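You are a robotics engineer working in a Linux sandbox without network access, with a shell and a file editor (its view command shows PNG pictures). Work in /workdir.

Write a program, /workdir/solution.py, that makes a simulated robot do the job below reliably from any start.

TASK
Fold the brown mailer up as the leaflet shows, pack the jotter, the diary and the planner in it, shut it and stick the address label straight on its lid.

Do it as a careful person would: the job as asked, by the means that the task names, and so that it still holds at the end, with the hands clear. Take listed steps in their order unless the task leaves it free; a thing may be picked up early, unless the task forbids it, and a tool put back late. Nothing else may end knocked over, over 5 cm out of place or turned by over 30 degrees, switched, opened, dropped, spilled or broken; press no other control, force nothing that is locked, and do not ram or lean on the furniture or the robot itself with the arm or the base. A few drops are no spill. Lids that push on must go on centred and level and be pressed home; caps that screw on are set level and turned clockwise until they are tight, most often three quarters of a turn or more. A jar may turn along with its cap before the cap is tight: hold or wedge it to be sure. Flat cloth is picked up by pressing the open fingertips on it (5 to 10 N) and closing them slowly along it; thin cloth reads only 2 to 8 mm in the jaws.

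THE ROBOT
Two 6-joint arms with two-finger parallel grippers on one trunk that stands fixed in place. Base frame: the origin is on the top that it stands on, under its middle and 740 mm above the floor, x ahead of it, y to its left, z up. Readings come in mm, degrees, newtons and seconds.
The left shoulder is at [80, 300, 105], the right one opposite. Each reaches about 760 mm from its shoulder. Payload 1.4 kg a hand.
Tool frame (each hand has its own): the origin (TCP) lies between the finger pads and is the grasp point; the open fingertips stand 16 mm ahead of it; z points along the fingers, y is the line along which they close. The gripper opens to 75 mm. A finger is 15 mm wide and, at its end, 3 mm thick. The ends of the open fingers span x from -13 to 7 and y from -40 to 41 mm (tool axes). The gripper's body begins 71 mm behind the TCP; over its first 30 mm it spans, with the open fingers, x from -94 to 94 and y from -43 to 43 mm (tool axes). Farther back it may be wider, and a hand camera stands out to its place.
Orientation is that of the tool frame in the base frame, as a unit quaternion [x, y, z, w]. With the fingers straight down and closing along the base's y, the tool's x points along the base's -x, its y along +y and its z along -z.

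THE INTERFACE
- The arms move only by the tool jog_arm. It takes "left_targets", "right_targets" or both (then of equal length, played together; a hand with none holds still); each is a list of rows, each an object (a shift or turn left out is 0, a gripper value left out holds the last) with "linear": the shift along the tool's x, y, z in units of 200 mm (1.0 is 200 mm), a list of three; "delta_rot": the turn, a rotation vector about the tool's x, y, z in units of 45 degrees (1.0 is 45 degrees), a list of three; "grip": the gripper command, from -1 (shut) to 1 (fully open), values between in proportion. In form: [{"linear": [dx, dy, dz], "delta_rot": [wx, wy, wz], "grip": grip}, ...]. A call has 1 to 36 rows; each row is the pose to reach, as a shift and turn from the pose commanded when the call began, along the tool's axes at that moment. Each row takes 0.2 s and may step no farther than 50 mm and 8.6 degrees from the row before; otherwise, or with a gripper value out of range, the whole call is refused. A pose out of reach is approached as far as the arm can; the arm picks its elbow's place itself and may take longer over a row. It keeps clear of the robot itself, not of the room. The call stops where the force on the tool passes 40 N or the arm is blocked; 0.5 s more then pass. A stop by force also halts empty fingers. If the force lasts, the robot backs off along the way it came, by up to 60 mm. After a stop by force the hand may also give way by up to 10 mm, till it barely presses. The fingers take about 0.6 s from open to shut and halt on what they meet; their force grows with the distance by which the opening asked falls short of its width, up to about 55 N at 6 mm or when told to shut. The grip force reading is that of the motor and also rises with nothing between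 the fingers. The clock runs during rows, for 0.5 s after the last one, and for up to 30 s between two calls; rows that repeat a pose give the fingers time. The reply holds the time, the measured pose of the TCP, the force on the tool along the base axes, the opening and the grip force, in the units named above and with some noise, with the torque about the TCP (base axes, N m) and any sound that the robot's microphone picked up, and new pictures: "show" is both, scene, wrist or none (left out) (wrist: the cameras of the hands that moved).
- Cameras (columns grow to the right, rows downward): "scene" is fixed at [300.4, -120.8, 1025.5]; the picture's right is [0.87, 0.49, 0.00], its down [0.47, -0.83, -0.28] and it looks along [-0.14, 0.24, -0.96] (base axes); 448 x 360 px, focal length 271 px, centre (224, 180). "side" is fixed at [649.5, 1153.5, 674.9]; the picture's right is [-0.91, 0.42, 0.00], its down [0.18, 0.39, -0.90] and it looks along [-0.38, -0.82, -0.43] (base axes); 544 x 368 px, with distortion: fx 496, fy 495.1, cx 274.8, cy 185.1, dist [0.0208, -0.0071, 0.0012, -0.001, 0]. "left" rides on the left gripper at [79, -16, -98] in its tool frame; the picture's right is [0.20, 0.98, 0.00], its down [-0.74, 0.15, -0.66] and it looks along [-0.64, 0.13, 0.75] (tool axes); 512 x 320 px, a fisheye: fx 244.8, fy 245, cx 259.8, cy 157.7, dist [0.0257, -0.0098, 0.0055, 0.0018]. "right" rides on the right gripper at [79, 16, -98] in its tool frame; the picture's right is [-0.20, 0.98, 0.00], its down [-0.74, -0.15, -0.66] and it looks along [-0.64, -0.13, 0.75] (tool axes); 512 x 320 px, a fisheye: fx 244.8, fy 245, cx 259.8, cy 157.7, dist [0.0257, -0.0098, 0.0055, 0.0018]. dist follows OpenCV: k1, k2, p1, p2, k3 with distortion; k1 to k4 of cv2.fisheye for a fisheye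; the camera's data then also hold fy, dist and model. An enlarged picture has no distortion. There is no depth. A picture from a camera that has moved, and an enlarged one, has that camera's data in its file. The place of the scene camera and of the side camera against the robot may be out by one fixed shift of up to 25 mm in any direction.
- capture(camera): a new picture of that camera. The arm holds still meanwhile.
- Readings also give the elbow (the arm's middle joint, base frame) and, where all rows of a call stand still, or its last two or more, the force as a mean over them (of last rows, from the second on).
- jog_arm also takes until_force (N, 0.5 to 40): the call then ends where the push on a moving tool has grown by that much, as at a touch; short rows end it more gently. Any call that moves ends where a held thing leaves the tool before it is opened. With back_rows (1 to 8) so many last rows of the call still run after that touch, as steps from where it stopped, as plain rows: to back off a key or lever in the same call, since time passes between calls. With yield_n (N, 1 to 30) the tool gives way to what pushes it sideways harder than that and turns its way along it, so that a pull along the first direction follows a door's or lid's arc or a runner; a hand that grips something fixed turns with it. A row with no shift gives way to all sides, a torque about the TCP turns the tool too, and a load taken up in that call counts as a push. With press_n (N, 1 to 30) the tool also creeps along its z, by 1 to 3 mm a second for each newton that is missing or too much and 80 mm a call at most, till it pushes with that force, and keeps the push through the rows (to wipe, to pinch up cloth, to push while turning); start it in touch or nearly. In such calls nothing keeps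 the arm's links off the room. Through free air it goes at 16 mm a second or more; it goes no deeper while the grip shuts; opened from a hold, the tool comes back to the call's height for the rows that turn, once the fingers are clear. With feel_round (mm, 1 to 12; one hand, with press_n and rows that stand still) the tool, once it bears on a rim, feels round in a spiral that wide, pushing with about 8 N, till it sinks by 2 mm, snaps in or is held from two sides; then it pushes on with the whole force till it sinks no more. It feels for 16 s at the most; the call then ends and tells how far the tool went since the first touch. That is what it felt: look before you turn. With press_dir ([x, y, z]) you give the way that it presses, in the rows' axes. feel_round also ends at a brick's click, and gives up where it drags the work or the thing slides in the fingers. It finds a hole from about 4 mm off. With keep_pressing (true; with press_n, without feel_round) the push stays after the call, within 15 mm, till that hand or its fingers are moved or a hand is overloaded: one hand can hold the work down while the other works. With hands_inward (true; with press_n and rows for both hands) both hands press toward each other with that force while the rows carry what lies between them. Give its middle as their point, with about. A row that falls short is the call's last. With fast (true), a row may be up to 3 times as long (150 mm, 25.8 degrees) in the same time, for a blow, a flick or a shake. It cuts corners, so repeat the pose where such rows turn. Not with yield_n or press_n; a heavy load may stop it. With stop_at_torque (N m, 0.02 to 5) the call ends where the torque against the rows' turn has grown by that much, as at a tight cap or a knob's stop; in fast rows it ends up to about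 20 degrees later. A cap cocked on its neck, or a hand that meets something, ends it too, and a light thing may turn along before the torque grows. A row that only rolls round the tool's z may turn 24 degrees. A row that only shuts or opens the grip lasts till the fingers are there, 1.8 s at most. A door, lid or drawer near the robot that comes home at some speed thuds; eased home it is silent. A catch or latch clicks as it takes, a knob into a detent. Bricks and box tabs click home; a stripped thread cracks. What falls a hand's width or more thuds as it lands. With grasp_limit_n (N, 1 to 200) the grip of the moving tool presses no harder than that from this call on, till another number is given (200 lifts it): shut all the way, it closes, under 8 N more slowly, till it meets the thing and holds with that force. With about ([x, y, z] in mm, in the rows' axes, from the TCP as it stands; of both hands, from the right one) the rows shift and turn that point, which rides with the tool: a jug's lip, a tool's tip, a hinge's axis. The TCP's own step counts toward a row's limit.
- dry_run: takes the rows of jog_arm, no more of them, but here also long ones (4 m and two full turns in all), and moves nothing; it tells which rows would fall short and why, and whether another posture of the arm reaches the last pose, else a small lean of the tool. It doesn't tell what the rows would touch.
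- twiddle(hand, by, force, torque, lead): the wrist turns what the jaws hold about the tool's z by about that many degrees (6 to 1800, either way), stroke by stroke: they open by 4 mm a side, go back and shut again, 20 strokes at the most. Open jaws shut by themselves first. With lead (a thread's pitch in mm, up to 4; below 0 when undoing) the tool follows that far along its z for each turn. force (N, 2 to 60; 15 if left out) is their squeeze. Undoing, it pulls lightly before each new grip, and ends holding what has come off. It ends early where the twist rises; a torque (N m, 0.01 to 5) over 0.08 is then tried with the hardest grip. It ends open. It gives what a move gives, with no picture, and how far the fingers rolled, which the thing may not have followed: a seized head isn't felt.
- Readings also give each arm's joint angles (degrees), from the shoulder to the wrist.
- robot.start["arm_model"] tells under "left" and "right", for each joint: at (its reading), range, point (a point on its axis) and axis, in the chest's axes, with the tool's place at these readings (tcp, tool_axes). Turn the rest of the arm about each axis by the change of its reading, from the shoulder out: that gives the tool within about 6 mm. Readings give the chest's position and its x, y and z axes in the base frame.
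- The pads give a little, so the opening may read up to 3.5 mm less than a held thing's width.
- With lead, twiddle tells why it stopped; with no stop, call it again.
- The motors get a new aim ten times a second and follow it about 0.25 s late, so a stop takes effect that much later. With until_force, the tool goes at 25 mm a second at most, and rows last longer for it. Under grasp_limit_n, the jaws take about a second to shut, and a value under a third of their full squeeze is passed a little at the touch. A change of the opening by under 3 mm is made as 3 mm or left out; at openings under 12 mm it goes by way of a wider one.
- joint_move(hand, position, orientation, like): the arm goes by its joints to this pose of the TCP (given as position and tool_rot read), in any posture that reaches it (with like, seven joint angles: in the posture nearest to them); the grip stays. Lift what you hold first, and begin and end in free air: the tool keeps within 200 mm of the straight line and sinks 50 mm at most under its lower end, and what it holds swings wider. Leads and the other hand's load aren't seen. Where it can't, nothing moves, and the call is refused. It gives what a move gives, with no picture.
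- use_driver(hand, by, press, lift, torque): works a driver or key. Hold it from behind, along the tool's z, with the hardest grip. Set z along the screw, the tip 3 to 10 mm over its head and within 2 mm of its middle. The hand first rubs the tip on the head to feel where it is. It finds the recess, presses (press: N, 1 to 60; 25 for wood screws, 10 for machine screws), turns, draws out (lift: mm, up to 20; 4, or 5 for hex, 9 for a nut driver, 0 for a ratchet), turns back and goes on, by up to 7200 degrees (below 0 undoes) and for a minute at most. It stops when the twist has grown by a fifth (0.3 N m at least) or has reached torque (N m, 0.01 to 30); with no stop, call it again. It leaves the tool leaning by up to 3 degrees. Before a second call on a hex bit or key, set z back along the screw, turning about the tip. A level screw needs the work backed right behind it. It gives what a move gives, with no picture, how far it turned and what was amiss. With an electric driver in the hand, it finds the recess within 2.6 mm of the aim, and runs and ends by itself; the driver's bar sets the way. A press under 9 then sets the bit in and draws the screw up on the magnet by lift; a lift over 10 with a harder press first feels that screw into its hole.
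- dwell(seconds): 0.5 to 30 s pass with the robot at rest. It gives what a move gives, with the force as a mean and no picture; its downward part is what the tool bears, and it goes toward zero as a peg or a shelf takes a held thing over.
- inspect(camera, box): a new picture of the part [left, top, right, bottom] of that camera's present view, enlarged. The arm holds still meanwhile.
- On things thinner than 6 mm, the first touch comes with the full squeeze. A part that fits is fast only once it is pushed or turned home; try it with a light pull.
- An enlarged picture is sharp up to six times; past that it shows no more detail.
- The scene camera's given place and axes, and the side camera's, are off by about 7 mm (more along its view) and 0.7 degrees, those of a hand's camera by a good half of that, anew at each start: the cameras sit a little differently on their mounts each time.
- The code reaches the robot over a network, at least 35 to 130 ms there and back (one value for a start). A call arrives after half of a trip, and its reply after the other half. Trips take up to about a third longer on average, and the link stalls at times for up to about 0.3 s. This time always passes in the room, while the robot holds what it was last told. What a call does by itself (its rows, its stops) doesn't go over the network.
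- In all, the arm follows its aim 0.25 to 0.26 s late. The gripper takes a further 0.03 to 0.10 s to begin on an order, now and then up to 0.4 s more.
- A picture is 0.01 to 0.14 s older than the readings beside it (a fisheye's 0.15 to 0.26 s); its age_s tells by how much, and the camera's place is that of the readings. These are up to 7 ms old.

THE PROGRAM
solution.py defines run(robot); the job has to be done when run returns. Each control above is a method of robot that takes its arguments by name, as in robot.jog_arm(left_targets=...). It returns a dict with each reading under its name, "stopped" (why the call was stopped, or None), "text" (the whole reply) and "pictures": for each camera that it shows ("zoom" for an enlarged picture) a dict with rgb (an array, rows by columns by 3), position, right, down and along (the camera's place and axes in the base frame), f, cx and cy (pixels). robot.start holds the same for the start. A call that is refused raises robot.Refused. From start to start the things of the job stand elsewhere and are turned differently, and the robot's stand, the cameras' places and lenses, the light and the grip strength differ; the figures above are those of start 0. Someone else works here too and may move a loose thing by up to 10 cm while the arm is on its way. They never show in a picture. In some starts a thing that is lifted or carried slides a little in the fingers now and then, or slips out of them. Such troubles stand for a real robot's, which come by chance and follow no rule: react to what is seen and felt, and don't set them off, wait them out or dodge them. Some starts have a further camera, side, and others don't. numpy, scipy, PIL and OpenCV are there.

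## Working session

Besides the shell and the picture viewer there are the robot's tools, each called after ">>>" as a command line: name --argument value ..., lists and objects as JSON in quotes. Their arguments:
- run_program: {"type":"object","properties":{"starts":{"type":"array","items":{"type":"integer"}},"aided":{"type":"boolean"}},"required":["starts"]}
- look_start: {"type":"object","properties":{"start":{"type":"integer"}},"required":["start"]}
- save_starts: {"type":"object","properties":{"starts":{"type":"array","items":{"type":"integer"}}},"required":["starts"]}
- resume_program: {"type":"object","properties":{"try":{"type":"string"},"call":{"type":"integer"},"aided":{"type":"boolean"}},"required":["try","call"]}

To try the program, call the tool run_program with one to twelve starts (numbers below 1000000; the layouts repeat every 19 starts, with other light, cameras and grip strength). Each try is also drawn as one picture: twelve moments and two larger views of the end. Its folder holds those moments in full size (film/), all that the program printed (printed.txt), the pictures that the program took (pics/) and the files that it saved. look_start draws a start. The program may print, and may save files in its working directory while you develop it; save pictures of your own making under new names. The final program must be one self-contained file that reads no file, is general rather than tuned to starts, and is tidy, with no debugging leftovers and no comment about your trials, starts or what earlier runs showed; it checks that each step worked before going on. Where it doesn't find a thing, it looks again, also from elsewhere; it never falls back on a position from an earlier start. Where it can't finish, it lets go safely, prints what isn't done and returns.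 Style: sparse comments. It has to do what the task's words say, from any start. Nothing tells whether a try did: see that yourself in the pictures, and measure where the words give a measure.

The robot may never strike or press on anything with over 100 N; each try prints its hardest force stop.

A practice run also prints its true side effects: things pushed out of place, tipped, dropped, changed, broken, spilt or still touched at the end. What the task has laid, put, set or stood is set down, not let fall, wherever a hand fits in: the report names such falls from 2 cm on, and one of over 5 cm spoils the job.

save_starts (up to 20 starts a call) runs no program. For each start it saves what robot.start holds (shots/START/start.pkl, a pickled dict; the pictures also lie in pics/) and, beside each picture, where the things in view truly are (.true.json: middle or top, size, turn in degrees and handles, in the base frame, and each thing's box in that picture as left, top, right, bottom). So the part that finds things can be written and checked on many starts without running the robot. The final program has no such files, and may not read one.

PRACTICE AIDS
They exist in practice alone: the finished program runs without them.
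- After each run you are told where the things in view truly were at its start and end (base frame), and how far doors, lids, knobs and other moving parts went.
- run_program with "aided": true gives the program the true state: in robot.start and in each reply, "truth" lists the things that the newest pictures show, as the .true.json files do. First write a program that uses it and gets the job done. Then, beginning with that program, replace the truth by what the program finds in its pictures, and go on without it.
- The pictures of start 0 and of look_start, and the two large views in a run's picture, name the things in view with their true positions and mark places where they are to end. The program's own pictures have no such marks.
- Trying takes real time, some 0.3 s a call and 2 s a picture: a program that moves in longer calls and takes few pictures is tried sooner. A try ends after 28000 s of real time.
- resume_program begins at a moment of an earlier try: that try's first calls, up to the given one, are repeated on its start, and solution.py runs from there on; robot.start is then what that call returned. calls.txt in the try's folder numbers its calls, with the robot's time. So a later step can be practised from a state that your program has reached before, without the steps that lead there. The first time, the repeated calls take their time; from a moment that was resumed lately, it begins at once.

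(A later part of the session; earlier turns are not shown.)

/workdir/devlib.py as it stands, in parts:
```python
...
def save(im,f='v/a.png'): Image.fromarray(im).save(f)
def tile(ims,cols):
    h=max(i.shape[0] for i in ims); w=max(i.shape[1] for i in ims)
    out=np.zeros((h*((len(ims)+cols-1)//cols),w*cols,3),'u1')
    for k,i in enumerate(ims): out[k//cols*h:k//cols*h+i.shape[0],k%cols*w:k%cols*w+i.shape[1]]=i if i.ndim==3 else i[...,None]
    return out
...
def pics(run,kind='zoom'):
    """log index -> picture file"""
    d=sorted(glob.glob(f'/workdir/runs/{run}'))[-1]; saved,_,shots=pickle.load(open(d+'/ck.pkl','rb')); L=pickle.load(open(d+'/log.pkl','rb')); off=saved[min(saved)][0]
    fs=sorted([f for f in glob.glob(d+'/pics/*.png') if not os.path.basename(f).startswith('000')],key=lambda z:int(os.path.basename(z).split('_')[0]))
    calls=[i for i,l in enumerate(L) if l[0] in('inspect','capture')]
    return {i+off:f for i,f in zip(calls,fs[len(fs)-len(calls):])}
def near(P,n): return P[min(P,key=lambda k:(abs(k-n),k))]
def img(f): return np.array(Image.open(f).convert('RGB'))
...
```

```bash
cd /workdir && cat src/arm.py src/base.py
```

```text
class Trouble(Exception):
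    pass


class Arm:
    """Poses are the true ones: the motors' readings, corrected by the offsets that the hand camera has shown."""

    SPEED = vec(1, 1, 1, 0.6, 0.6, 0.4)

    def __init__(self, rig, side):
        self.rig, self.side = rig, side
        self.kin = Kinematics(rig.start['arm_model'][side], np.array(rig.start['chest position']))
        self.offsets, self.place, self.mount = np.zeros(6), np.eye(4), np.eye(4)
        self.load, self.bears = np.zeros((0, 4)), False
        self.read(rig.start)
        self.told, self.goal = self.shown, self.T

    def read(self, reply):
        s = self.side + '_'
        if s + 'position' in reply:
            self.shown = pose(reply[s + 'position'], Rot.from_quat(reply[s + 'tool_rot']).as_matrix())
            self.q = self.kin.inverse(self.shown)[0]
            self.force, self.opening = np.array(reply[s + 'contact_force']), reply[s + 'opening']

    @property
    def T(self):
        return self.forward(self.q)

    def forward(self, q):
        return self.place @ self.kin.forward(q + self.offsets)

    def solve(self, G):
        """The motors' angles for a pose, and their margin to the limits (below 0: out of reach)."""
        q, stretch = self.kin.inverse(inv(self.place) @ np.asarray(G))
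        q = q - self.offsets
        return q, np.minimum(stretch, np.minimum(q - self.kin.lo, self.kin.hi - q).min(-1))

    def balls(self, q=None, opening=None):
        q = self.q if q is None else q
        hand = np.vstack([hand_balls(self.side, self.opening if opening is None else opening), self.load])
        return np.concatenate([moved(self.forward(q), hand), link_balls(self.kin, q + self.offsets)], -2)

    def clearance(self, q, solids, opening=None, slim=0, alone=False):
        """The least distance from all else; the upper arm, whose place is well known, may count as slimmer."""
        balls, others = self.balls(q, opening), self.rig.columns[self.other.side]
        balls[..., -16:-10, 3] -= slim
        others = others if alone else np.vstack([self.other.balls(), others])
        hand = moved(self.kin.forward(q), hand_balls(self.side, self.opening if opening is None else opening))
        joints, t = self.kin.skeleton(q)[..., :2, None, :], np.linspace(0, 0.6, 6)[:, None]
        upper = joints[..., 0, :, :] * (1 - t) + joints[..., 1, :, :] * t
        own = ball_gap(hand, np.concatenate([upper, np.where(t, 43, 50) + 0 * upper[..., :1]], -1))
        own = np.minimum(own, solid_gaps(self.rig.feet, np.concatenate([hand, balls[..., :-16, :]], -2)).min(-1))
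        return np.minimum(np.minimum(solid_gaps(solids, balls).min(-1), own), ball_gap(balls, others) - 15)

    def follow(self, path, widths=None, hold=0, **how):
        """Plays a path of true poses."""
        q, margin = self.solve(path)
        if margin.min() < -12:
            raise Trouble(f'out of reach for the {self.side} arm')
        for _ in range(4):
            q[:, 3:] = np.clip(q, self.kin.lo + 3, self.kin.hi - 3)[:, 3:]
            near = self.forward(q)
            near[:, :3, 3] = np.array(path)[:, :3, 3]
            q = self.solve(near)[0]
        todo = list(zip(self.kin.forward(np.clip(q, self.kin.lo + 2.5, self.kin.hi - 2.5)), widths or [None] * len(q)))
        todo += todo[-1:] * hold
        self.goal, misses = path[-1], 0
        while todo:
            todo = [(P, width) for (A, _), (B, width) in zip([(self.told, None)] + todo, todo) for P in stepped([A, B], 48, 8.3)]
            part, back = todo[:36], inv(self.told)
            rows = [{'linear': ((back @ P)[:3, 3] / 200).tolist(), 'delta_rot': (rotvec((back @ P)[:3, :3]) / 45).tolist(),
                     **jaws(width)} for P, width in part]
            reply = self.rig.call('jog_arm', **{self.side + '_targets': rows}, **how)
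            why = reply['stopped'] or next((text for key, text in reply.items() if 'out of reach' in key), None)
            if not why:
                self.told, todo = part[-1][0], todo[36:]
                continue
            row = int((re.findall(r'row (\d+)', why) or [1])[0])
            self.told, todo, misses = self.shown, todo[row:], misses + 1
            if 'held thing left' in why and not self.bears:
                continue
            if reply['stopped'] or misses > 5 or np.max(gap(self.shown, part[row - 1][0])) > (15 if todo else 7):
                self.goal = self.T
                raise Trouble(f'the {self.side} arm: {why}')

    def line(self, *goals, step=15, turn=6, width=None, hold=0, **how):
        path = stepped([self.goal, *goals], step, turn)
        self.follow(path, [width] * len(path), hold, **how)

    def back_along(self, path, most=99):
        reached = int(np.argmin([sum(gap(P, self.T)) for P in path]))
        self.follow(path[reached::-1][:most])

    def grip(self, width, hold=0, **how):
        for _ in range(3):
            if not self.rig.call('jog_arm', **{self.side + '_targets': [jaws(width)] * (1 + hold)}, **how)['stopped']:
                break
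            self.told, self.goal = self.shown, self.T
        return self.opening

    def settle(self, within=1.5, times=3):
        for _ in range(times):
            d, a = gap(self.T, self.goal)
            if d < within and a < within:
                break
            self.told = self.shown
            self.follow([self.goal], hold=1)

    def route(self, q0, q1, solids, opening, berth):
        """A way through joint space that keeps its distance, by two trees grown toward each other."""
        ends = np.array([q0, q1])
        room = self.clearance(ends, solids, opening, 0.8 * berth) - 1

        def length(a, b):
            return np.linalg.norm((a - b) * self.SPEED, axis=-1)

        def free(a, b):
            q = np.linspace(a, b, 2 + int(length(a, b) / 1.5))
            need = np.minimum(berth, (room + 0.8 * np.maximum(length(q[:, None], ends) - 2, 0)).min(-1))
            bad = self.clearance(q, solids, opening, 0.8 * berth) < need
            return q[:bad.argmax()] if bad.any() else q, not bad.any()

        way = [q0, q1] if free(q0, q1)[1] else None
        trees, random = ([[q0]], [[q1]]), self.rig.random
        for i in range(250):
            if way:
                break
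            target = q0 + random.random() * (q1 - q0) + random.normal(size=6) * (8 + i / 10) / self.SPEED
            target = np.clip(target, self.kin.lo + 5, self.kin.hi - 5)
            branches = []
            for tree in trees[::1 if i % 2 else -1]:
                branch = tree[length(np.array([b[-1] for b in tree]), target).argmin()]
                part, reached = free(branch[-1], target)
                if len(part) < 3 and not reached:
                    break
                target = part[-1]
                tree.append(branch + [target])
                branches.append(tree[-1])
            if len(branches) == 2 and reached:
                way = trees[0][-1] + trees[1][-1][-2::-1]
        if not way:
            return self.route(q0, q1, solids, opening, berth - 11) if berth > 11 else None
        for _ in range(3 if len(way) > 2 else 0):
            fine = np.vstack([np.linspace(a, b, 3, endpoint=False) for a, b in zip(way, way[1:])] + [way[-1]])[::-1]
            way, i = [fine[0]], 0
            while i < len(fine) - 1:
                i = next((j for j in range(len(fine) - 1, i + 1, -1) if free(fine[i], fine[j])[1]), i + 1)
                way.append(fine[i])
        return way if np.allclose(way[0], q0) else way[::-1]

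    def travel(self, G, width=None):
        q1, margin = self.solve(G)
        if margin < 0:
            raise Trouble(f'out of reach for the {self.side} arm')
        if width is not None and abs(width - self.opening) > 4:
            self.grip(width)
        for berth in (25, 25, 38):
            self.told = self.shown
            way = self.route(self.q, q1, self.rig.solids(), self.opening, berth)
            if not way:
                continue
            path = [self.T]
            for a, b in zip(way, way[1:]):
                n = 2 + int(np.abs((b - a) * self.SPEED).max() / 2.5)
                path += list(self.forward(a + (b - a) * np.sin(np.linspace(0, math.pi / 2, n)[1:, None]) ** 2))
            try:
                self.follow(path[1:])
                return self.settle(2.5, 2)
            except Trouble:
                self.back_along(path, 12)
        raise Trouble(f'no free way for the {self.side} arm')

    def eased(self, G, margin=7):
        """The pose, leaned outward about the TCP as far as the wrist needs."""
        for _ in range(3):
            over = self.solve(G)[0][3] - self.kin.hi[3] + margin
            if over > 0:
                across = unit(np.cross(G[:3, 3] - self.kin.foot, EZ))
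                G = pose(G[:3, 3], rot(across, 0.8 * over) @ G[:3, :3])
        return G

    def withdraw(self, distance=50, width=None):
        self.line(self.eased(self.goal @ pose((0, 0, -distance))), width=width)


def jaws(width):
    return {} if width is None else {'grip': float(np.clip(width / 37.5 - 1, -1, 1))}


def stepped(poses, step, turn):
    path = []
    for A, B in zip(poses, poses[1:]):
        d, a = gap(A, B)
        n = max(1, math.ceil(d / step), math.ceil(a / turn))
        path += [blend(A, B, (i + 1) / n) for i in range(n)]
    return path


class Rig:
    heard = ''

    def __init__(self, robot):
        self.robot, self.start, self.random = robot, robot.start, np.random.default_rng(0)
        self.left, self.right = self.arms = Arm(self, 'left'), Arm(self, 'right')
        self.left.other, self.right.other = self.right, self.left
        self.columns = {a.side: np.array([(*a.kin.foot[:2], z, 60) for z in (20, 60, 100)]) for a in self.arms}
        self.feet = [block(pose(a.kin.foot), (-37, 37), (-105, 105), 0, 64) for a in self.arms]

    def call(self, name, **arguments):
        try:
            reply = getattr(self.robot, name)(**arguments)
        except self.robot.Refused as refusal:
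            reply = {**self.robot.dwell(seconds=0.5), 'stopped': str(refusal)}
        self.heard += reply.get('heard') or ''
        for arm in self.arms:
            arm.read(reply)
            if f'({arm.side} hand)' in (reply.get('stopped') or ''):
                arm.told = arm.shown
        return reply
import math
import re
from contextlib import suppress
from itertools import product
import numpy as np
import cv2
from scipy.spatial.transform import Rotation as Rot
from scipy.optimize import least_squares

EX, EY, EZ = np.eye(3)
DOWN = np.diag([-1.0, 1.0, -1.0])
JOINTS = [0, 1, 3, 4, 5, 6]


def vec(*a):
    return np.array(a, float)


def unit(v):
    v = np.asarray(v, float)
    return v / np.linalg.norm(v)


def rot(axis, deg):
    x, y, z = axis
    c, s = math.cos(math.radians(deg)), math.sin(math.radians(deg))
    k = 1 - c
    return np.array([[c + x * x * k, x * y * k - z * s, x * z * k + y * s],
                     [x * y * k + z * s, c + y * y * k, y * z * k - x * s],
                     [x * z * k - y * s, y * z * k + x * s, c + z * z * k]])


def rotvec(R):
    return np.degrees(Rot.from_matrix(R).as_rotvec())


def from_rotvec(w):
    a = float(np.linalg.norm(w))
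    return rot(np.asarray(w) / a, a) if a > 1e-9 else np.eye(3)


def pose(p=(0, 0, 0), R=None):
    T = np.eye(4)
    T[:3, 3] = p
    if R is not None:
        T[:3, :3] = R
    return T


def inv(T):
    return pose(-T[:3, :3].T @ T[:3, 3], T[:3, :3].T)


def apply(T, P):
    return np.asarray(P, float) @ T[:3, :3].T + T[:3, 3]


def hinge(point, axis, deg):
    R = rot(axis, deg)
    return pose(point - R @ point, R)


def blend(A, B, t):
    w = rotvec(A[:3, :3].T @ B[:3, :3])
    return pose(A[:3, 3] + t * (B[:3, 3] - A[:3, 3]), A[:3, :3] @ from_rotvec(t * w))


def gap(A, B):
    return np.linalg.norm(A[:3, 3] - B[:3, 3]), np.linalg.norm(rotvec(A[:3, :3].T @ B[:3, :3]))


def wrap(a, period=360.0):
    return (a + period / 2) % period - period / 2


def aim(z, x=None, y=None):
    """Tool axes with the fingers along z, and x or y as near as may be to the one given."""
    z = unit(z)
    if x is not None:
        y = unit(np.cross(z, x))
    x = unit(np.cross(y, z))
    return np.column_stack([x, np.cross(z, x), z])


def shift(T, d):
    return pose(T[:3, 3] + d, T[:3, :3])


def flat_pose(x, y, yaw, z=0.0):
    return pose((x, y, z), rot(EZ, yaw))


def heading(v):
    return math.degrees(math.atan2(v[1], v[0]))


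def yaw_of(T):
    return heading(T[:3, 1]) - 90


def toward(az, lean, roll=0):
    """Fingers leaning from straight down toward an azimuth; at roll 0 the camera trails them."""
    return rot(EZ, az) @ rot(EY, -lean) @ DOWN @ rot(EZ, roll)


def tip_at(p, R, part=(-2, 0, 16)):
    return pose(np.asarray(p, float) - R @ np.asarray(part, float), R)
```

```bash
cd /workdir && cat src/dev.py src/dev2.py src/match.py src/eyes.py
```

```text
import pickle, io, os, time


class Recorder:
    def __init__(self, robot):
        self.r = robot
        self.start = robot.start
        self.Refused = robot.Refused
        self.log = [('start', {}, self.slim(robot.start))]
        self.last = robot.start
        self.n = 0
        self.out = open('log.txt', 'w')

    def slim(self, r):
        r = dict(r)
        if r.get('pictures'):
            r['pictures'] = {c: {k: v for k, v in p.items() if k != 'rgb'} for c, p in r['pictures'].items()}
        return r

    def __getattr__(self, name):
        def call(**kw):
            self.n += 1
            r = getattr(self.r, name)(**kw)
            self.log.append((name, kw, self.slim(r)))
            self.last = r
            return r
        return call

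    def say(self, *a):
        print(f'[{self.n + OFFSET}]', *[np.round(x, 1).tolist() if isinstance(x, np.ndarray) else round(x, 1) if isinstance(x, float) else x for x in a], file=self.out, flush=True)

    def close(self):
        pickle.dump(self.log, open('log.pkl', 'wb'))
        self.out.close()


def short_truth(r):
    out = []
    for t in r.get('truth', []):
        n = t['name']
        if n == 'brown mailer':
            out.insert(0, f"M{[int(v) for v in t['centre']]} yaw{t['yaw']:.0f} tilt{t['tilt']}")
        elif n.startswith('brown mailer') and 'now' in t:
            if abs(t['now']) > 0.6:
                out.append(''.join(w[0] for w in n.split()[2:]).upper() + f"={t['now']:.0f}")
    return ' '.join(out)
import base64, traceback
TRUE_NAMES = {'front wall': 'front', 'back wall': 'back', 'lid': 'lid', 'tuck': 'tuck', 'lid tuck': 'tuck', 'tuck flap': 'tuck'}
for _w, _s in (('right', '+'), ('left', '-')):
    for _a, _b in (('front ear', 'front ear'), ('back ear', 'back ear'), ('outer wall', 'outer'), ('wall top', 'top'), ('inner wall', 'inner'), ('lid wing', 'wing')):
        TRUE_NAMES[f'{_w} {_a}'] = _b + _s


def true_state(truth, M0, folds0):
    folds, lines, centre, yaw = dict(folds0), [], None, None
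    for t in truth:
        n = t['name']
        if n == 'brown mailer':
            centre, yaw = np.array(t['centre']), t['yaw'] - 90
        elif n.startswith('brown mailer') and 'now' in t:
            k = TRUE_NAMES.get(n[13:]) or ('tuck' if 'tuck' in n else 'lid')
            folds[k] = t['now']
            lines.append((k, np.array(t['pivot']), np.array(t['axis'])))

    seen = [l[0] for l in lines]
    hidden = sorted({PANELS[k][0] for k in seen} | {PANELS[PANELS[k][0]][0] for k in seen if PANELS[k][0] != 'base'} - {'base'})
    hidden = [k for k in hidden if k not in seen and k != 'base']
    start = np.array([folds.get(k, 0.0) for k in hidden])

    def make(p):
        folds.update(zip(hidden, start + p[6:]))
        return pose(p[:3], from_rotvec(p[3:6]) @ M0[:3, :3])

    def errors(p):
        M = make(p)
        P = panel_poses(M, folds)
        out = [0.01 * (p[:3] - M0[:3, 3]), 0.01 * p[3:6], 0.03 * p[6:]]
        if centre is not None:
            out.append(apply(M, (0, 0, 1.5)) - centre)
        for k, pivot, axis in lines:
            parent, point, a, _ = PANELS[k]
            a = P[parent][:3, :3] @ a
            out += [np.cross(apply(P[parent], (*point, 1.5)) - pivot, a), 80 * (a - axis)]
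        return np.concatenate(out)
    fit = least_squares(errors, np.r_[M0[:3, 3], np.full(3 + len(hidden), 0.01)], loss='soft_l1')
    return make(fit.x), folds, seen + hidden



def brief(folds, names=None):
    return ' '.join(f"{''.join(w[0] for w in k.split())}{k[-1] if k[-1] in '+-' else ''}={v:.0f}".replace('t=', 'tk=') for k, v in folds.items() if abs(v) > 2 and (names is None or k in names))


def where(M):
    tilt = rotvec(level(M)[:3, :3].T @ M[:3, :3])
    return f'({M[0, 3]:.0f},{M[1, 3]:.0f},{M[2, 3]:.0f}) {wrap(yaw_of(M)):.0f} t{tilt[0]:.0f},{tilt[1]:.0f}'


class DevJob(Job):
    def __init__(self, robot):
        self.say, self.shots, self.gauge = robot.say, [], np.eye(4)
        super().__init__(robot)

    def note(self, *a):
        self.say('#', *a)

    def call(self, name, **kw):
        r = super().call(name, **kw)
        if r.get('truth'):
            self.truth = r['truth']
        if name in ('jog_arm', 'joint_move'):
            extra = {k[:20]: str(v)[:90] for k, v in r.items() if not k.startswith(('left_', 'right_', 'stops so', 'stopped in', 'chest', 'text', 'truth', 'pictures', 'clock', 'left joints', 'right joints')) and v}
            for h in self.arms:
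                if h.side + '_targets' in kw or kw.get('hand') == h.side:
                    self.say('!' if extra else h.side[0], r['clock'], np.round(h.T[:3, 3]).astype(int), 'e', np.round(h.T[:3, 3] - h.goal[:3, 3]).astype(int), round(gap(h.T, h.goal)[1]), 'F', np.round(h.force).astype(int), 'o', h.opening, extra or '')
        return r

    def thing(self, name):
        return next((t for t in getattr(self, 'truth', ()) if t['name'] == name), None)

    def survey(self):
        super().survey()
        t = self.thing('brown mailer')
        if t:
            self.gauge = self.M @ inv(flat_pose(*t['centre'][:2], t['yaw'] - 90))
        self.note('gauge', where(self.gauge))

    def book_error(self, name, T):
        t = self.thing(name)
        return t and T is not None and where(inv(self.gauge @ flat_pose(*t['centre'][:2], t['yaw'])) @ T)

    def label_error(self):
        t = self.thing('address label')
        return t and where(inv(self.gauge @ flat_pose(*t['centre'][:2], t['yaw'] - 90, 75)) @ self.label)

    def look(self, *free, **kw):
        before = self.M, dict(self.folds)
        super().look(*free, **kw)
        if not hasattr(self, 'truth') or not self.thing('brown mailer'):
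            return self.note('look', self.robot.n + OFFSET + 1, 'is', where(self.M), self.miss * 100)
        M, folds, names = true_state(self.truth, inv(self.gauge) @ self.M, self.folds)
        M, view = self.gauge @ M, self.last_view
        off = {k: self.folds.get(k, 0) - folds[k] for k in names if k in self.creases and 'ear' not in k and abs(self.folds.get(k, 0) - folds[k]) > 4}
        self.note('look', self.robot.n + OFFSET + 1, 'was', where(before[0]), 'is', where(M), brief(folds, names), f'| m{self.miss * 100:.0f} err', where(inv(M) @ self.M), brief(off))
        self.shots.append(dict(n=self.robot.n + OFFSET + 1, stage=self.stage, T=view.T, clear=np.packbits(view.clear > .5), grey=self.eyes.grey['scene'], before=before, M=M, folds=dict(folds), names=names, free=free, tilted=kw.get('tilted'), got=(self.M, dict(self.folds))))

    def picture(self, border):
        self.last_view = super().picture(border)
        return self.last_view

    KEEP = ('offsets', 'place', 'mount', 'told', 'goal', 'load', 'bears', 'shown', 'q', 'opening', 'force')

    def state(self):
        own = {k: v for k, v in self.__dict__.items() if k not in ('robot', 'start', 'left', 'right', 'arms', 'eyes', 'say', 'last_view', 'shots', 'reply', 'truth', 'feet')}
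        return pickle.dumps((own, [{k: getattr(a, k) for k in self.KEEP} for a in self.arms], self.eyes.scene_fix))

    def restore(self, data):
        own, arms, self.eyes.scene_fix = pickle.loads(data)
        self.__dict__.update(own)
        for a, d in zip(self.arms, arms):
            a.__dict__.update(d)


def run(robot):
    rec = Recorder(robot)
    saved, job = {}, None
    if RESUME:
        rec.start = pickle.loads(base64.b64decode(FIRST))
        for p in rec.start['pictures'].values():
            p['rgb'] = cv2.imdecode(p['rgb'], 1)
    try:
        job = DevJob(rec)
        if RESUME:
            job.restore(base64.b64decode(RESUME))
        for i, (step, *args) in enumerate(job.steps()):
            if i < BEGIN:
                continue
            saved[i] = (rec.n + OFFSET, job.state())
            if i >= END:
                break
            job.stage = step.__name__ + str([a for a in args if not isinstance(a, Arm)] or '')
            rec.say('#### stage', i, job.stage, time.strftime('%H:%M:%S'))
            job.attempt(step, *args)
        else:
            saved[i + 1] = (rec.n + OFFSET, job.state())
    except Exception:
        rec.say('#', traceback.format_exc()[-500:], time.strftime('%H:%M:%S'))
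        print('EXC')
    finally:
        first = {k: v for k, v in rec.start.items() if k != 'truth'}
        first['pictures'] = {c: {**p, 'rgb': cv2.imencode('.jpg', np.asarray(p['rgb']))[1]} for c, p in first['pictures'].items()}
        pickle.dump((saved, first, job.shots if job else []), open('ck.pkl', 'wb'))
        rec.close()
BOOK = vec(54, 85, 16)
BOOK_BALLS = np.array([(x, y, 8, 12) for x in (-17, 17) for y in (-32, 0, 32)], float)
COVERS = {'jotter': (-0.35, 0.32), 'diary': (0.36, 0.30), 'planner': (0.35, -0.23)}
SPINE = (0.1, -0.4)
LABEL = (-40, 40, -29, 29)
FEEDER = (-103, 14, -59, 59)


def match(view, image, plane, inner, outer, reach, yaws, step, holes):
    """The pose in the plane at which the image is highest in the inner rectangle over the rest of the outer ones."""
    def grid(half):
        t = np.arange(-math.ceil(half / step), math.ceil(half / step) + 1) * float(step)
        return np.stack([*np.meshgrid(t, t, indexing='ij'), np.zeros((len(t), len(t)))], -1)

    def cover(P, x0, x1, y0, y1):
        depth = np.minimum(np.minimum(P[..., 0] - x0, x1 - P[..., 0]), np.minimum(P[..., 1] - y0, y1 - P[..., 1]))
        return np.clip(depth / step + 0.5, 0, 1).astype(np.float32)

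    def mean(mask):
        visible = cv2.matchTemplate(seen, mask, cv2.TM_CCORR)
        return cv2.matchTemplate(values, mask, cv2.TM_CCORR) / np.maximum(visible, 1), visible / mask.sum()

    near, places = grid(1.3 * np.abs(outer).max()), grid(reach)
    uv = view.project(apply(plane, grid(near.max() + places.max())))
    seen = view.sample(view.clear, uv)
    values = cv2.morphologyEx(view.sample(np.float32(image), uv), cv2.MORPH_CLOSE, np.ones((int(holes / step) | 1,) * 2)) * seen
    best = -9, None
    for yaw in yaws:
        P = near @ rot(EZ, yaw)
        mask = cover(P, *inner)
        (high, a), (low, b) = mean(mask), mean(np.max([cover(P, *r) for r in outer], 0) - mask)
        score = np.where((a > 0.65) & (b > 0.4), high - low, -9)
        at = np.unravel_index(score.argmax(), score.shape)
        if score[at] > best[0]:
            best = score[at], plane @ flat_pose(*places[at][:2], yaw)
    return best


def likeness(view, tint):
    along = view.tint @ np.float32(unit(tint))
    across = np.abs(view.tint @ np.float32(unit(tint)[::-1] * (1, -1)))
    return np.clip(np.minimum((along - 0.18) / 0.12, (0.45 * along - across) / 0.05), 0, 1)


def spot_book(view, name, near, reach, least, others=()):
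    """The book's pose within reach of the given one, or None."""
    covers = [likeness(view, COVERS[name])]
    if name == 'diary':  # its orange differs from the card only in strength, which depends on the light
        covers = [covers[0] * np.clip((view.tint[..., 0] - floor) / 0.08, 0, 1) for floor in (0.24, 0.4)]
    spine, top = 0.7 * likeness(view, SPINE), pose((0, 0, 13))
    for T in others:
        corners = view.project(apply(T @ top, [(-30, -46, 0), (30, -46, 0), (30, 46, 0), (-30, 46, 0)]))
        cv2.fillConvexPoly(spine, np.clip(corners, -5e3, 5e3).astype(np.int32), 0)
    T = near @ top
    for reach, yaws, step in ((reach, range(0, 180, 10), 4), (8, range(-10, 11, 2), 1.5)):
        score, T = max((match(view, np.maximum(cover, spine), T, (-27, 27, -43, 43), [(-35, 35, -51, 51)], reach, yaws, step, 30)
                        for cover in covers), key=lambda found: found[0])
        spot_book.score = score
        if score < 0.3:
            return None
    return T @ inv(top) if score > least else None


def spot_label(view, near, reach, turn, outer, contrast):
    """The white label, on its feeder or on whatever else is darker."""
    T = near
    for reach, yaws, step in ((reach, range(-turn, turn + 1, 6), 4), (8, range(-6, 7), 1)):
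        score, T = match(view, view.light, T, LABEL, outer + [(-46, 46, -35, 35)], reach, yaws, step, 10)
        spot_label.score = score
        if score < contrast:
            return None
        outer = []
    return T
ARM_ERRORS = np.array([1, 1.5, 1.5, 2, 3, 4, 7, 7, 5, 0.5, 0.8, 3, 3, 7, 0.4, 0.4, 0.4])
SCENE_ERRORS = vec(15, 15, 18, 0.7, 0.7, 0.7)


class Eyes:
    def __init__(self, rig):
        self.rig, pictures = rig, rig.start['pictures']
        self.grey = {name: colour_cast(pic['rgb']) for name, pic in pictures.items()}
        self.wide, self.scene_fix = View(pictures['scene']), np.eye(4)
        self.cameras = {arm: inv(arm.shown) @ View(pictures[arm.side]).T for arm in rig.arms}
        self.fixed = np.vstack([[(0, 0, 10, 58)], [(0, 0, z, 38) for z in range(30, 800, 35)], *rig.columns.values()])

    def scene(self, points=None, border=25, margin=8):
        """The scene camera's picture, enlarged around the points."""
        if points is None:
            pic = self.rig.call('capture', camera='scene')['pictures']['scene']
        else:
            uv = self.wide.project(points, self.scene_fix @ self.wide.T)
            size = vec(*self.wide.card.shape[::-1])
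            half = size * np.clip(((np.ptp(uv, axis=0) + border * self.wide.f / 500) / size).max(), 1 / 6, 1) / 2
            centre = np.clip((uv.min(0) + uv.max(0)) / 2, half, size - half)
            box = np.r_[centre - half, centre + half].round().astype(int).tolist()
            pic = self.rig.call('inspect', camera='scene', box=box)['pictures']['zoom']
        view = View(pic, self.grey['scene'])
        view.T = self.scene_fix @ view.given
        view.hide(np.vstack([self.fixed] + [arm.balls() + (0, 0, 0, margin) for arm in self.rig.arms]))
        return view

    def hand(self, arm):
        view = View(self.rig.call('capture', camera=arm.side)['pictures'][arm.side], self.grey[arm.side])
        view.arm, view.q, view.T = arm, arm.q, self.camera(arm, arm.q)
        own = moved(arm.T, hand_balls(arm.side, arm.opening)[:26]) + (0, 0, 0, 3)
        view.hide(np.vstack([self.fixed, own, arm.other.balls() + (0, 0, 0, 8)]))
        return view

    def camera(self, arm, q):
        return arm.forward(q) @ self.cameras[arm] @ arm.mount

    def postures(self, arm, point, slants, scatter, above=(0, 0), aside=0):
        """Free postures in which the hand camera sees the point, so many degrees off the picture's middle."""
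        random = np.random.default_rng(0)
        angles = random.uniform((0, slants[0], 0, 200, -scatter, -scatter), (360, slants[1], 360, 400, scatter, scatter), (20000, 6))
        C = np.tile(np.eye(4), (len(angles), 1, 1))
        C[:, :3, :3] = Rot.from_euler('ZYZ', angles[:, :3], degrees=True).as_matrix() @ DOWN
        C[:, :3, 3] = point + np.c_[angles[:, 4:], np.zeros(len(C))] - angles[:, 3:4] * C[:, :3, 2]
        off = random.uniform((-aside, above[0]), (aside, above[1]), (len(C), 2))
        C[:, :3, :3] = C[:, :3, :3] @ Rot.from_euler('YX', -off, degrees=True).as_matrix()
        T = C @ inv(self.cameras[arm])
        q, margin = arm.solve(T)
        q = q[(margin > 8) & (T[:, 2, 3] > 70) & (T[:, 2, 2] < 0) & (T[:, 0, 3] > 170) & (C[:, 2, 3] > 130)][:400]
        return q[arm.clearance(q, self.rig.solids()) > 38] if len(q) else q

    def peer(self, arm, points, slants=(0, 55), aside=45):
        """The hand camera's pictures of these places."""
        for point in points:
            for q in sorted(self.postures(arm, point, slants, 0, (12, 22), aside), key=lambda q: np.linalg.norm((q - arm.q) * arm.SPEED))[:3]:
                try:
                    arm.travel(arm.forward(q), 75)
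                except Trouble:
                    continue
                yield self.hand(arm)
                break

    def viewpoints(self, arm, point, count):
        """Poses, as unlike as may be, from which the hand camera looks down at the blank."""
        q = self.postures(arm, point, (0, 65), 70)
        picked = [arm.q]
        for _ in range(min(count, len(q))):
            picked.append(q[np.linalg.norm((q[:, None] - picked) * (2, 1, 1, 1, 1, 0.5), axis=2).min(1).argmax()])
        todo, at = picked[1:], arm.q
        while todo:
            at = todo.pop(int(np.argmin([np.linalg.norm((p - at) * arm.SPEED) for p in todo])))
            yield arm.forward(at)

    def adjust(self, M, scene, sights, u):
        """Fits the errors of both arms and of the cameras so that all pictures of the flat blank agree."""
        def take(u):
            for arm, p in zip(self.rig.arms, u[:34].reshape(2, -1) * ARM_ERRORS):
                arm.offsets, arm.mount = p[:6], pose(p[11:14], from_rotvec(p[14:]))
                arm.place = pose(arm.kin.foot + p[6:9], from_rotvec((*p[9:11], 0))) @ pose(-arm.kin.foot)
            self.scene_fix = nudged(scene.view.given, u[34:40] * SCENE_ERRORS) @ inv(scene.view.given)
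            return M @ flat_pose(*u[40:] * self.freedom)

        def errors(u):
            poses = dict.fromkeys(PANELS, take(u))
            parts = [e.errors(self.camera(e.view.arm, e.view.q), poses) for e in sights]
            return np.concatenate([tamed(e, 2) / 5 for e in parts]
                                  + [tamed(scene.errors(self.scene_fix @ scene.view.given, poses), 1) / 1.5, u])

        u = descend(errors, u, 12, 0.002)
        return u, take(u)

    freedom = vec(50, 50, 10)

    def table_edge(self, views):
        """Where, ahead of the robot, all pictures show a straight border in the table's plane."""
        xs, ys = np.arange(280.0, 480.0), np.arange(-250.0, 500.0, 5)
        best = []
        for slant in np.linspace(-0.024, 0.024, 9):
            grid = np.stack(np.broadcast_arrays(xs[:, None] + slant * (ys - 100), ys, 0.0), -1)
            score = np.zeros(len(xs) - 4)
            for view in views:
                uv = view.project(grid)
                light, seen = view.sample(view.light, uv), view.sample(view.clear * (view.card < 0.3), uv) > 0.9
                step = np.clip(light[4:] - light[:-4], -0.15, 0.15) * (seen[4:] & seen[:-4])
                score += np.abs(step.reshape(len(score), -1, 10).sum(2)).sum(1)
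            best.append(((score - np.median(score)).max(), xs[score.argmax() + 2]))
        return max(best)[1]
```

```bash
cd /workdir && cat lg.sh tr.sh && for s in 20 22 23 25 26 27 30 33 37; do echo "== $s"; grep -h "label close\|held label\|stuck\|# label\|# turn" runs/080_start$s/log.txt | cut -c1-140; done; cat devlib.py | head -120
```

```text
#!/bin/bash
# lg.sh run [from-stage] [to-stage]; A=x shows all calls
cd /workdir; for d in $(ls -d runs/${1} 2>/dev/null || ls -d runs/${1}*); do echo $d; sed -n "/stage ${2:-[0-9]*} /,/stage ${3:-999} /p" $d/log.txt | grep -v "^\[[0-9]*\] [${A:-lr}] " | grep -v "^ *\^\|^  File\|^    " | sed -E "s/look [0-9]+ was.* is /look /; s/[fb]e\+=-[0-9]+ //g; s/(fe|be|o)[+-]=(89|90) ?//g; s/(t|i)[+-]=(8[0-3]|9[6-9]) //g; s/hand out of re//; s/the arm would meet/MEET/; s/([0-9]\.[0-9][0-9])[0-9]+/\1/g; s/ t-?0,-?0//g; s/#+ //" | grep -v "${X:-ZZZ}" | cut -c1-${W:-170} | head -${N:-70}; done
#!/bin/bash
# tr.sh RUN: troubles, with their stage
cd /workdir; for d in runs/${1}*; do awk -v d=${d#runs/} '/#### stage/{s=$4" "$5} /TROUBLE|Error|!.*stopped/ && !/held thing/{gsub(/ +/," "); print d, s, substr($0,1,'${W:-190}')}' $d/log.txt; done
== 20
[431] # label 0.9065604 (3,-2,0) -1 t0,0
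[432] # turn 33 13.4 -60.0
[437] # turn -3 19.4 19.0
[441] # label close 0.48631144 (8,8,0) 4 t0,0
[452] # held label 0.69289255 (-8,1,0) 2 t0,-0
[516] # stuck 0.50986195 (-5,3,0) -1 t0,0
== 22
[441] # label 0.8437085 (-1,0,0) 0 t0,0
[445] # turn 36 12.8 -88.2
[450] # turn 0 20.0 20.0
[453] # label close 0.54414654 (7,13,0) 11 t0,0
[458] # label 0.8446069 (-1,0,0) 0 t0,0
[460] # label close 0.49536228 (12,12,0) 5 t0,0
[464] # label 0.8448825 (-1,0,0) 0 t0,0
[466] # label close 0.5586777 (7,13,0) 9 t0,0
[470] # label 0.8433471 (-1,0,0) 0 t0,0
[472] # label close 0.48820353 (12,13,0) 7 t0,0
[476] # label 0.84384155 (-1,0,0) 0 t0,0
[486] # label close 0.5045681 (12,12,0) 7 t0,0
[491] # label 0.8438945 (-1,0,0) 0 t0,0
[493] # label close 0.47732162 (12,13,0) 6 t0,0
[498] # label 0.8441005 (-1,0,0) 0 t0,0
[500] # label close 0.4917202 (12,12,0) 4 t0,0
[505] # label 0.84318924 (-1,0,0) 0 t0,0
[507] # label close 0.50633764 (12,13,0) 7 t0,0
[512] # label 0.84290266 (-1,0,0) 0 t0,0
[524] # label close 0.50552034 (12,12,0) 7 t0,0
[529] # label 0.8442378 (-1,0,0) 0 t0,0
[531] # label close 0.4872632 (12,13,0) 6 t0,0
[535] # label 0.84295416 (-1,0,0) 0 t0,0
[537] # label close 0.4999652 (12,12,0) 7 t0,0
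[541] # label 0.8442035 (-1,0,0) 0 t0,0
[543] # label close 0.49420023 (12,12,0) 6 t0,0
[547] # label 0.84255123 (-1,0,0) 0 t0,0
== 23
[451] # label 0.8572655 (2,-1,0) -0 t0,0
[452] # turn 30 14.0 -41.3
[457] # turn 0 20.0 20.0
[460] # label close 0.62748575 (8,4,0) 1 t0,0
[470] # held label 0.63243246 (0,0,0) 1 t-0,0
[535] # stuck 0.56341505 (2,2,0) -1 t0,0
== 25
[482] # label 0.8057518 (2,-1,0) -2 t0,0
[483] # turn 33 13.4 -64.9
[488] # turn 0 20.0 20.0
[491] # label close 0.7438617 (8,1,0) 2 t0,0
[502] # held label 0.7049036 (3,-2,0) 2 t-0,-0
[565] # stuck 0.60248756 (3,-1,0) 1 t0,0
== 26
[478] # label 0.9371309 (1,1,0) -0 t0,0
[479] # turn 6 12.0 5.8
[484] # turn -6 12.5 8.8
[487] # label close 0.4591775 (-13,13,0) -6 t0,0
[492] # label 0.9369216 (1,1,0) -0 t0,0
[494] # label close 0.538712 (-8,10,0) -2 t0,0
[505] # held label 0.7499981 (-1,-3,0) 1 t0,0
[530] # held label 0.62874174 (-4,7,0) 3 t-0,0
[555] # held label 0.6204467 (-5,7,-0) 3 t-0,0
== 27
[459] # label 0.94214296 (1,-1,0) -0 t0,0
[460] # turn 12 10.8 0.4
[465] # turn 0 12.0 12.0
[468] # label close 0.5514016 (-2,10,0) -1 t0,0
[482] # held label 0.69484806 (-3,-1,0) 2 t-0,0
[543] # stuck 0.5863323 (-4,-1,0) 3 t0,0
== 30
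[428] # label 0.78004265 (-1,-0,0) 0 t0,0
[429] # turn 33 13.4 -62.5
[434] # turn 0 20.0 20.0
[437] # label close 0.5871115 (8,1,0) 6 t0,0
[447] # held label 0.6789212 (-2,-2,0) 1 t0,-0
[510] # stuck 0.6075773 (-1,-2,0) 1 t0,0
== 33
[426] # label 0.78661823 (-1,0,0) 1 t0,0
[427] # turn 36 12.8 -91.7
[432] # turn 0 20.0 20.0
[437] # label close 0.5929179 (12,5,0) 6 t0,0
[450] # held label 0.63732386 (-5,-0,0) 1 t0,-0
[512] # stuck 0.58205223 (-3,1,0) -1 t0,0
== 37
[431] # label 0.86054134 (2,-1,0) -2 t0,0
[432] # turn 9 15.5 5.9
[437] # turn -6 17.5 17.4
[440] # label close 0.7372651 (-9,-1,0) 0 t0,0
[453] # held label 0.66824293 (-9,-4,0) 3 t0,0
[514] # stuck 0.5488615 (0,1,0) 1 t0,0
import json,pickle,glob,sys,os
from PIL import Image
for _f in ("base","kin","model","solids","mailer","camera","fit","match","arm","eyes","job","dev","dev2"): exec(open(f'/workdir/src/{_f}.py').read())
def load(f):
    f=f[:-4] if f.endswith('.png') else f
    c=json.load(open(f+'.json')); c['rgb']=np.array(Image.open(f+'.png').convert('RGB')); return View(c)
def save(im,f='v/a.png'): Image.fromarray(im).save(f)
def tile(ims,cols):
    h=max(i.shape[0] for i in ims); w=max(i.shape[1] for i in ims)
    out=np.zeros((h*((len(ims)+cols-1)//cols),w*cols,3),'u1')
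    for k,i in enumerate(ims): out[k//cols*h:k//cols*h+i.shape[0],k%cols*w:k%cols*w+i.shape[1]]=i if i.ndim==3 else i[...,None]
    return out
def truth0(i):
    T={}
    for f in glob.glob(f'/workdir/shots/{i}/pics/*.true.json'):
        for t in json.load(open(f))['things']: T.setdefault(t['name'],t)
    return T
def true_M(i):
    T=truth0(i); c=np.array(T['brown mailer']['centre'][:2]); return pose((*c,0),rot(EZ,T['brown mailer']['yaw']-90))
np.set_printoptions(precision=1,suppress=True,linewidth=200)
def overlay(v,C,M,folds,edges=None,k=1):
    im=(v.rgb*(0.6+0.4*v.clear[...,None])).astype('u1'); im=cv2.resize(im,None,fx=k,fy=k,interpolation=cv2.INTER_CUBIC)
    for n,T in panel_poses(M,folds).items():
        cv2.polylines(im,[np.round(((np.clip(v.project(apply(T,CORNERS[n]),C),-2e3,2e3)+.5)*k-.5)*16).astype('i4')],True,(0,255,255),1,cv2.LINE_AA,4)
    if edges is not None:
        for a,b in (edges.found+.5)*k: cv2.circle(im,(int(a),int(b)),1,(255,0,0),-1)
    return im
def job_at(run, stage):
    """A job restored from a checkpoint, with no robot."""
    d=(glob.glob(f'/workdir/runs/{run}') or sorted(glob.glob(f'/workdir/runs/{run}*')))[-1]; saved,first,shots=pickle.load(open(d+'/ck.pkl','rb'))
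    for p in first['pictures'].values(): p['rgb']=cv2.imdecode(p['rgb'],1)
    class R: start=first; say=print
    j=DevJob(R()); j.restore(saved[stage][1]); j.shots=shots; j.dir=d
    return j
def why(j, arm, G, opening=None, skip=()):
    """margin, and the nearest things"""
    q,m=arm.solve(G); b=arm.balls(q,opening); S=j.solids()
    names=['pole','polefoot','rear','tall','table','low','feeder']+list(j.books)+list(PANELS)
    g=dict(zip(names,solid_gaps(S,b))); g['own']=ball_gap(b[:-16],j.columns[arm.side]); g['other']=ball_gap(b,arm.other.balls())
    return round(float(m)), [(k,round(float(v))) for k,v in sorted(g.items(),key=lambda t:t[1]) if k not in skip][:4]

def part(b): return ['tip','fin','fin','wedge','fin2','wedge','wedge'][b%7] if b<14 else 'body%d'%((b-14)//4) if b<26 else ['m1','m2','m3','stalk','stalk','cam'][b-26] if b<32 else 'up' if b<38 else 'fore' if b<45 else ['link3','wrist','swing'][b-45]
def pairs(a,b,n=4):
    d=np.linalg.norm(a[:,None,:3]-b[None,:,:3],axis=-1)-a[:,None,3]-b[None,:,3]; out={}
    for k in np.argsort(d.ravel())[:200]:
        i,j=np.unravel_index(k,d.shape); out.setdefault((part(i),part(j)),round(d[i,j]))
    return list(out.items())[:n]
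def read_balls(j,arm,r):
    arm.read(r); return np.vstack([moved(arm.shown,hand_balls(arm.side,arm.opening)),link_balls(arm.kin,arm.q)])
def pics(run,kind='zoom'):
    """log index -> picture file"""
    d=sorted(glob.glob(f'/workdir/runs/{run}'))[-1]; saved,_,shots=pickle.load(open(d+'/ck.pkl','rb')); L=pickle.load(open(d+'/log.pkl','rb')); off=saved[min(saved)][0]
    fs=sorted([f for f in glob.glob(d+'/pics/*.png') if not os.path.basename(f).startswith('000')],key=lambda z:int(os.path.basename(z).split('_')[0]))
    calls=[i for i,l in enumerate(L) if l[0] in('inspect','capture')]
    return {i+off:f for i,f in zip(calls,fs[len(fs)-len(calls):])}
def near(P,n): return P[min(P,key=lambda k:(abs(k-n),k))]
def img(f): return np.array(Image.open(f).convert('RGB'))
# builds the list of looks with truth: lookset(runs) -> dicts with view
def lookset(*runs):
    out=[]
    for run in runs:
      for d in sorted(glob.glob(f'/workdir/runs/{run}*')):
        if not os.path.exists(d+'/ck.pkl'): continue
        saved,_,shots=pickle.load(open(d+'/ck.pkl','rb')); L=pickle.load(open(d+'/log.pkl','rb'))
        off=saved[min(saved)][0]
        zs=[(z,json.load(open(z[:-4]+'.json'))) for z in sorted(glob.glob(d+'/pics/*zoom.png'),key=lambda z:int(os.path.basename(z).split('_')[0]))]
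        calls=[i for i,l in enumerate(L) if l[0]=='inspect']; zs=zs[len(zs)-len(calls):]
        for s in shots:
            i=s['n']-off-1
            if i not in calls: continue
            z,c=zs[calls.index(i)]
            if abs(c['cx']-L[i][2]['pictures']['zoom']['cx'])>.2: print('mismatch',d,s['n']); continue
            out.append({**s,'file':z,'run':os.path.basename(d)})
    return out
def view_of(s):
    c=json.load(open(s['file'][:-4]+'.json')); c['rgb']=np.array(Image.open(s['file']).convert('RGB')); v=View(c,s['grey']); v.T=s['T']
    v.clear=np.unpackbits(s['clear'])[:v.card.size].reshape(v.card.shape).astype('f4'); return v
```

```bash
cd /workdir && cat > t_x.py <<'E'
from devlib import *
ims=[]
for s,n in ((22,453),(26,487),(33,437),(27,468)):
    P=pics(f'080_start{s}'); f=near(P,n); print(f); ims.append(img(f))
save(tile(ims,2))
E
python3 t_x.py
```

```text
/workdir/runs/080_start22/pics/503_left.png
/workdir/runs/080_start26/pics/538_left.png
/workdir/runs/080_start33/pics/488_left.png
/workdir/runs/080_start27/pics/524_left.png
```

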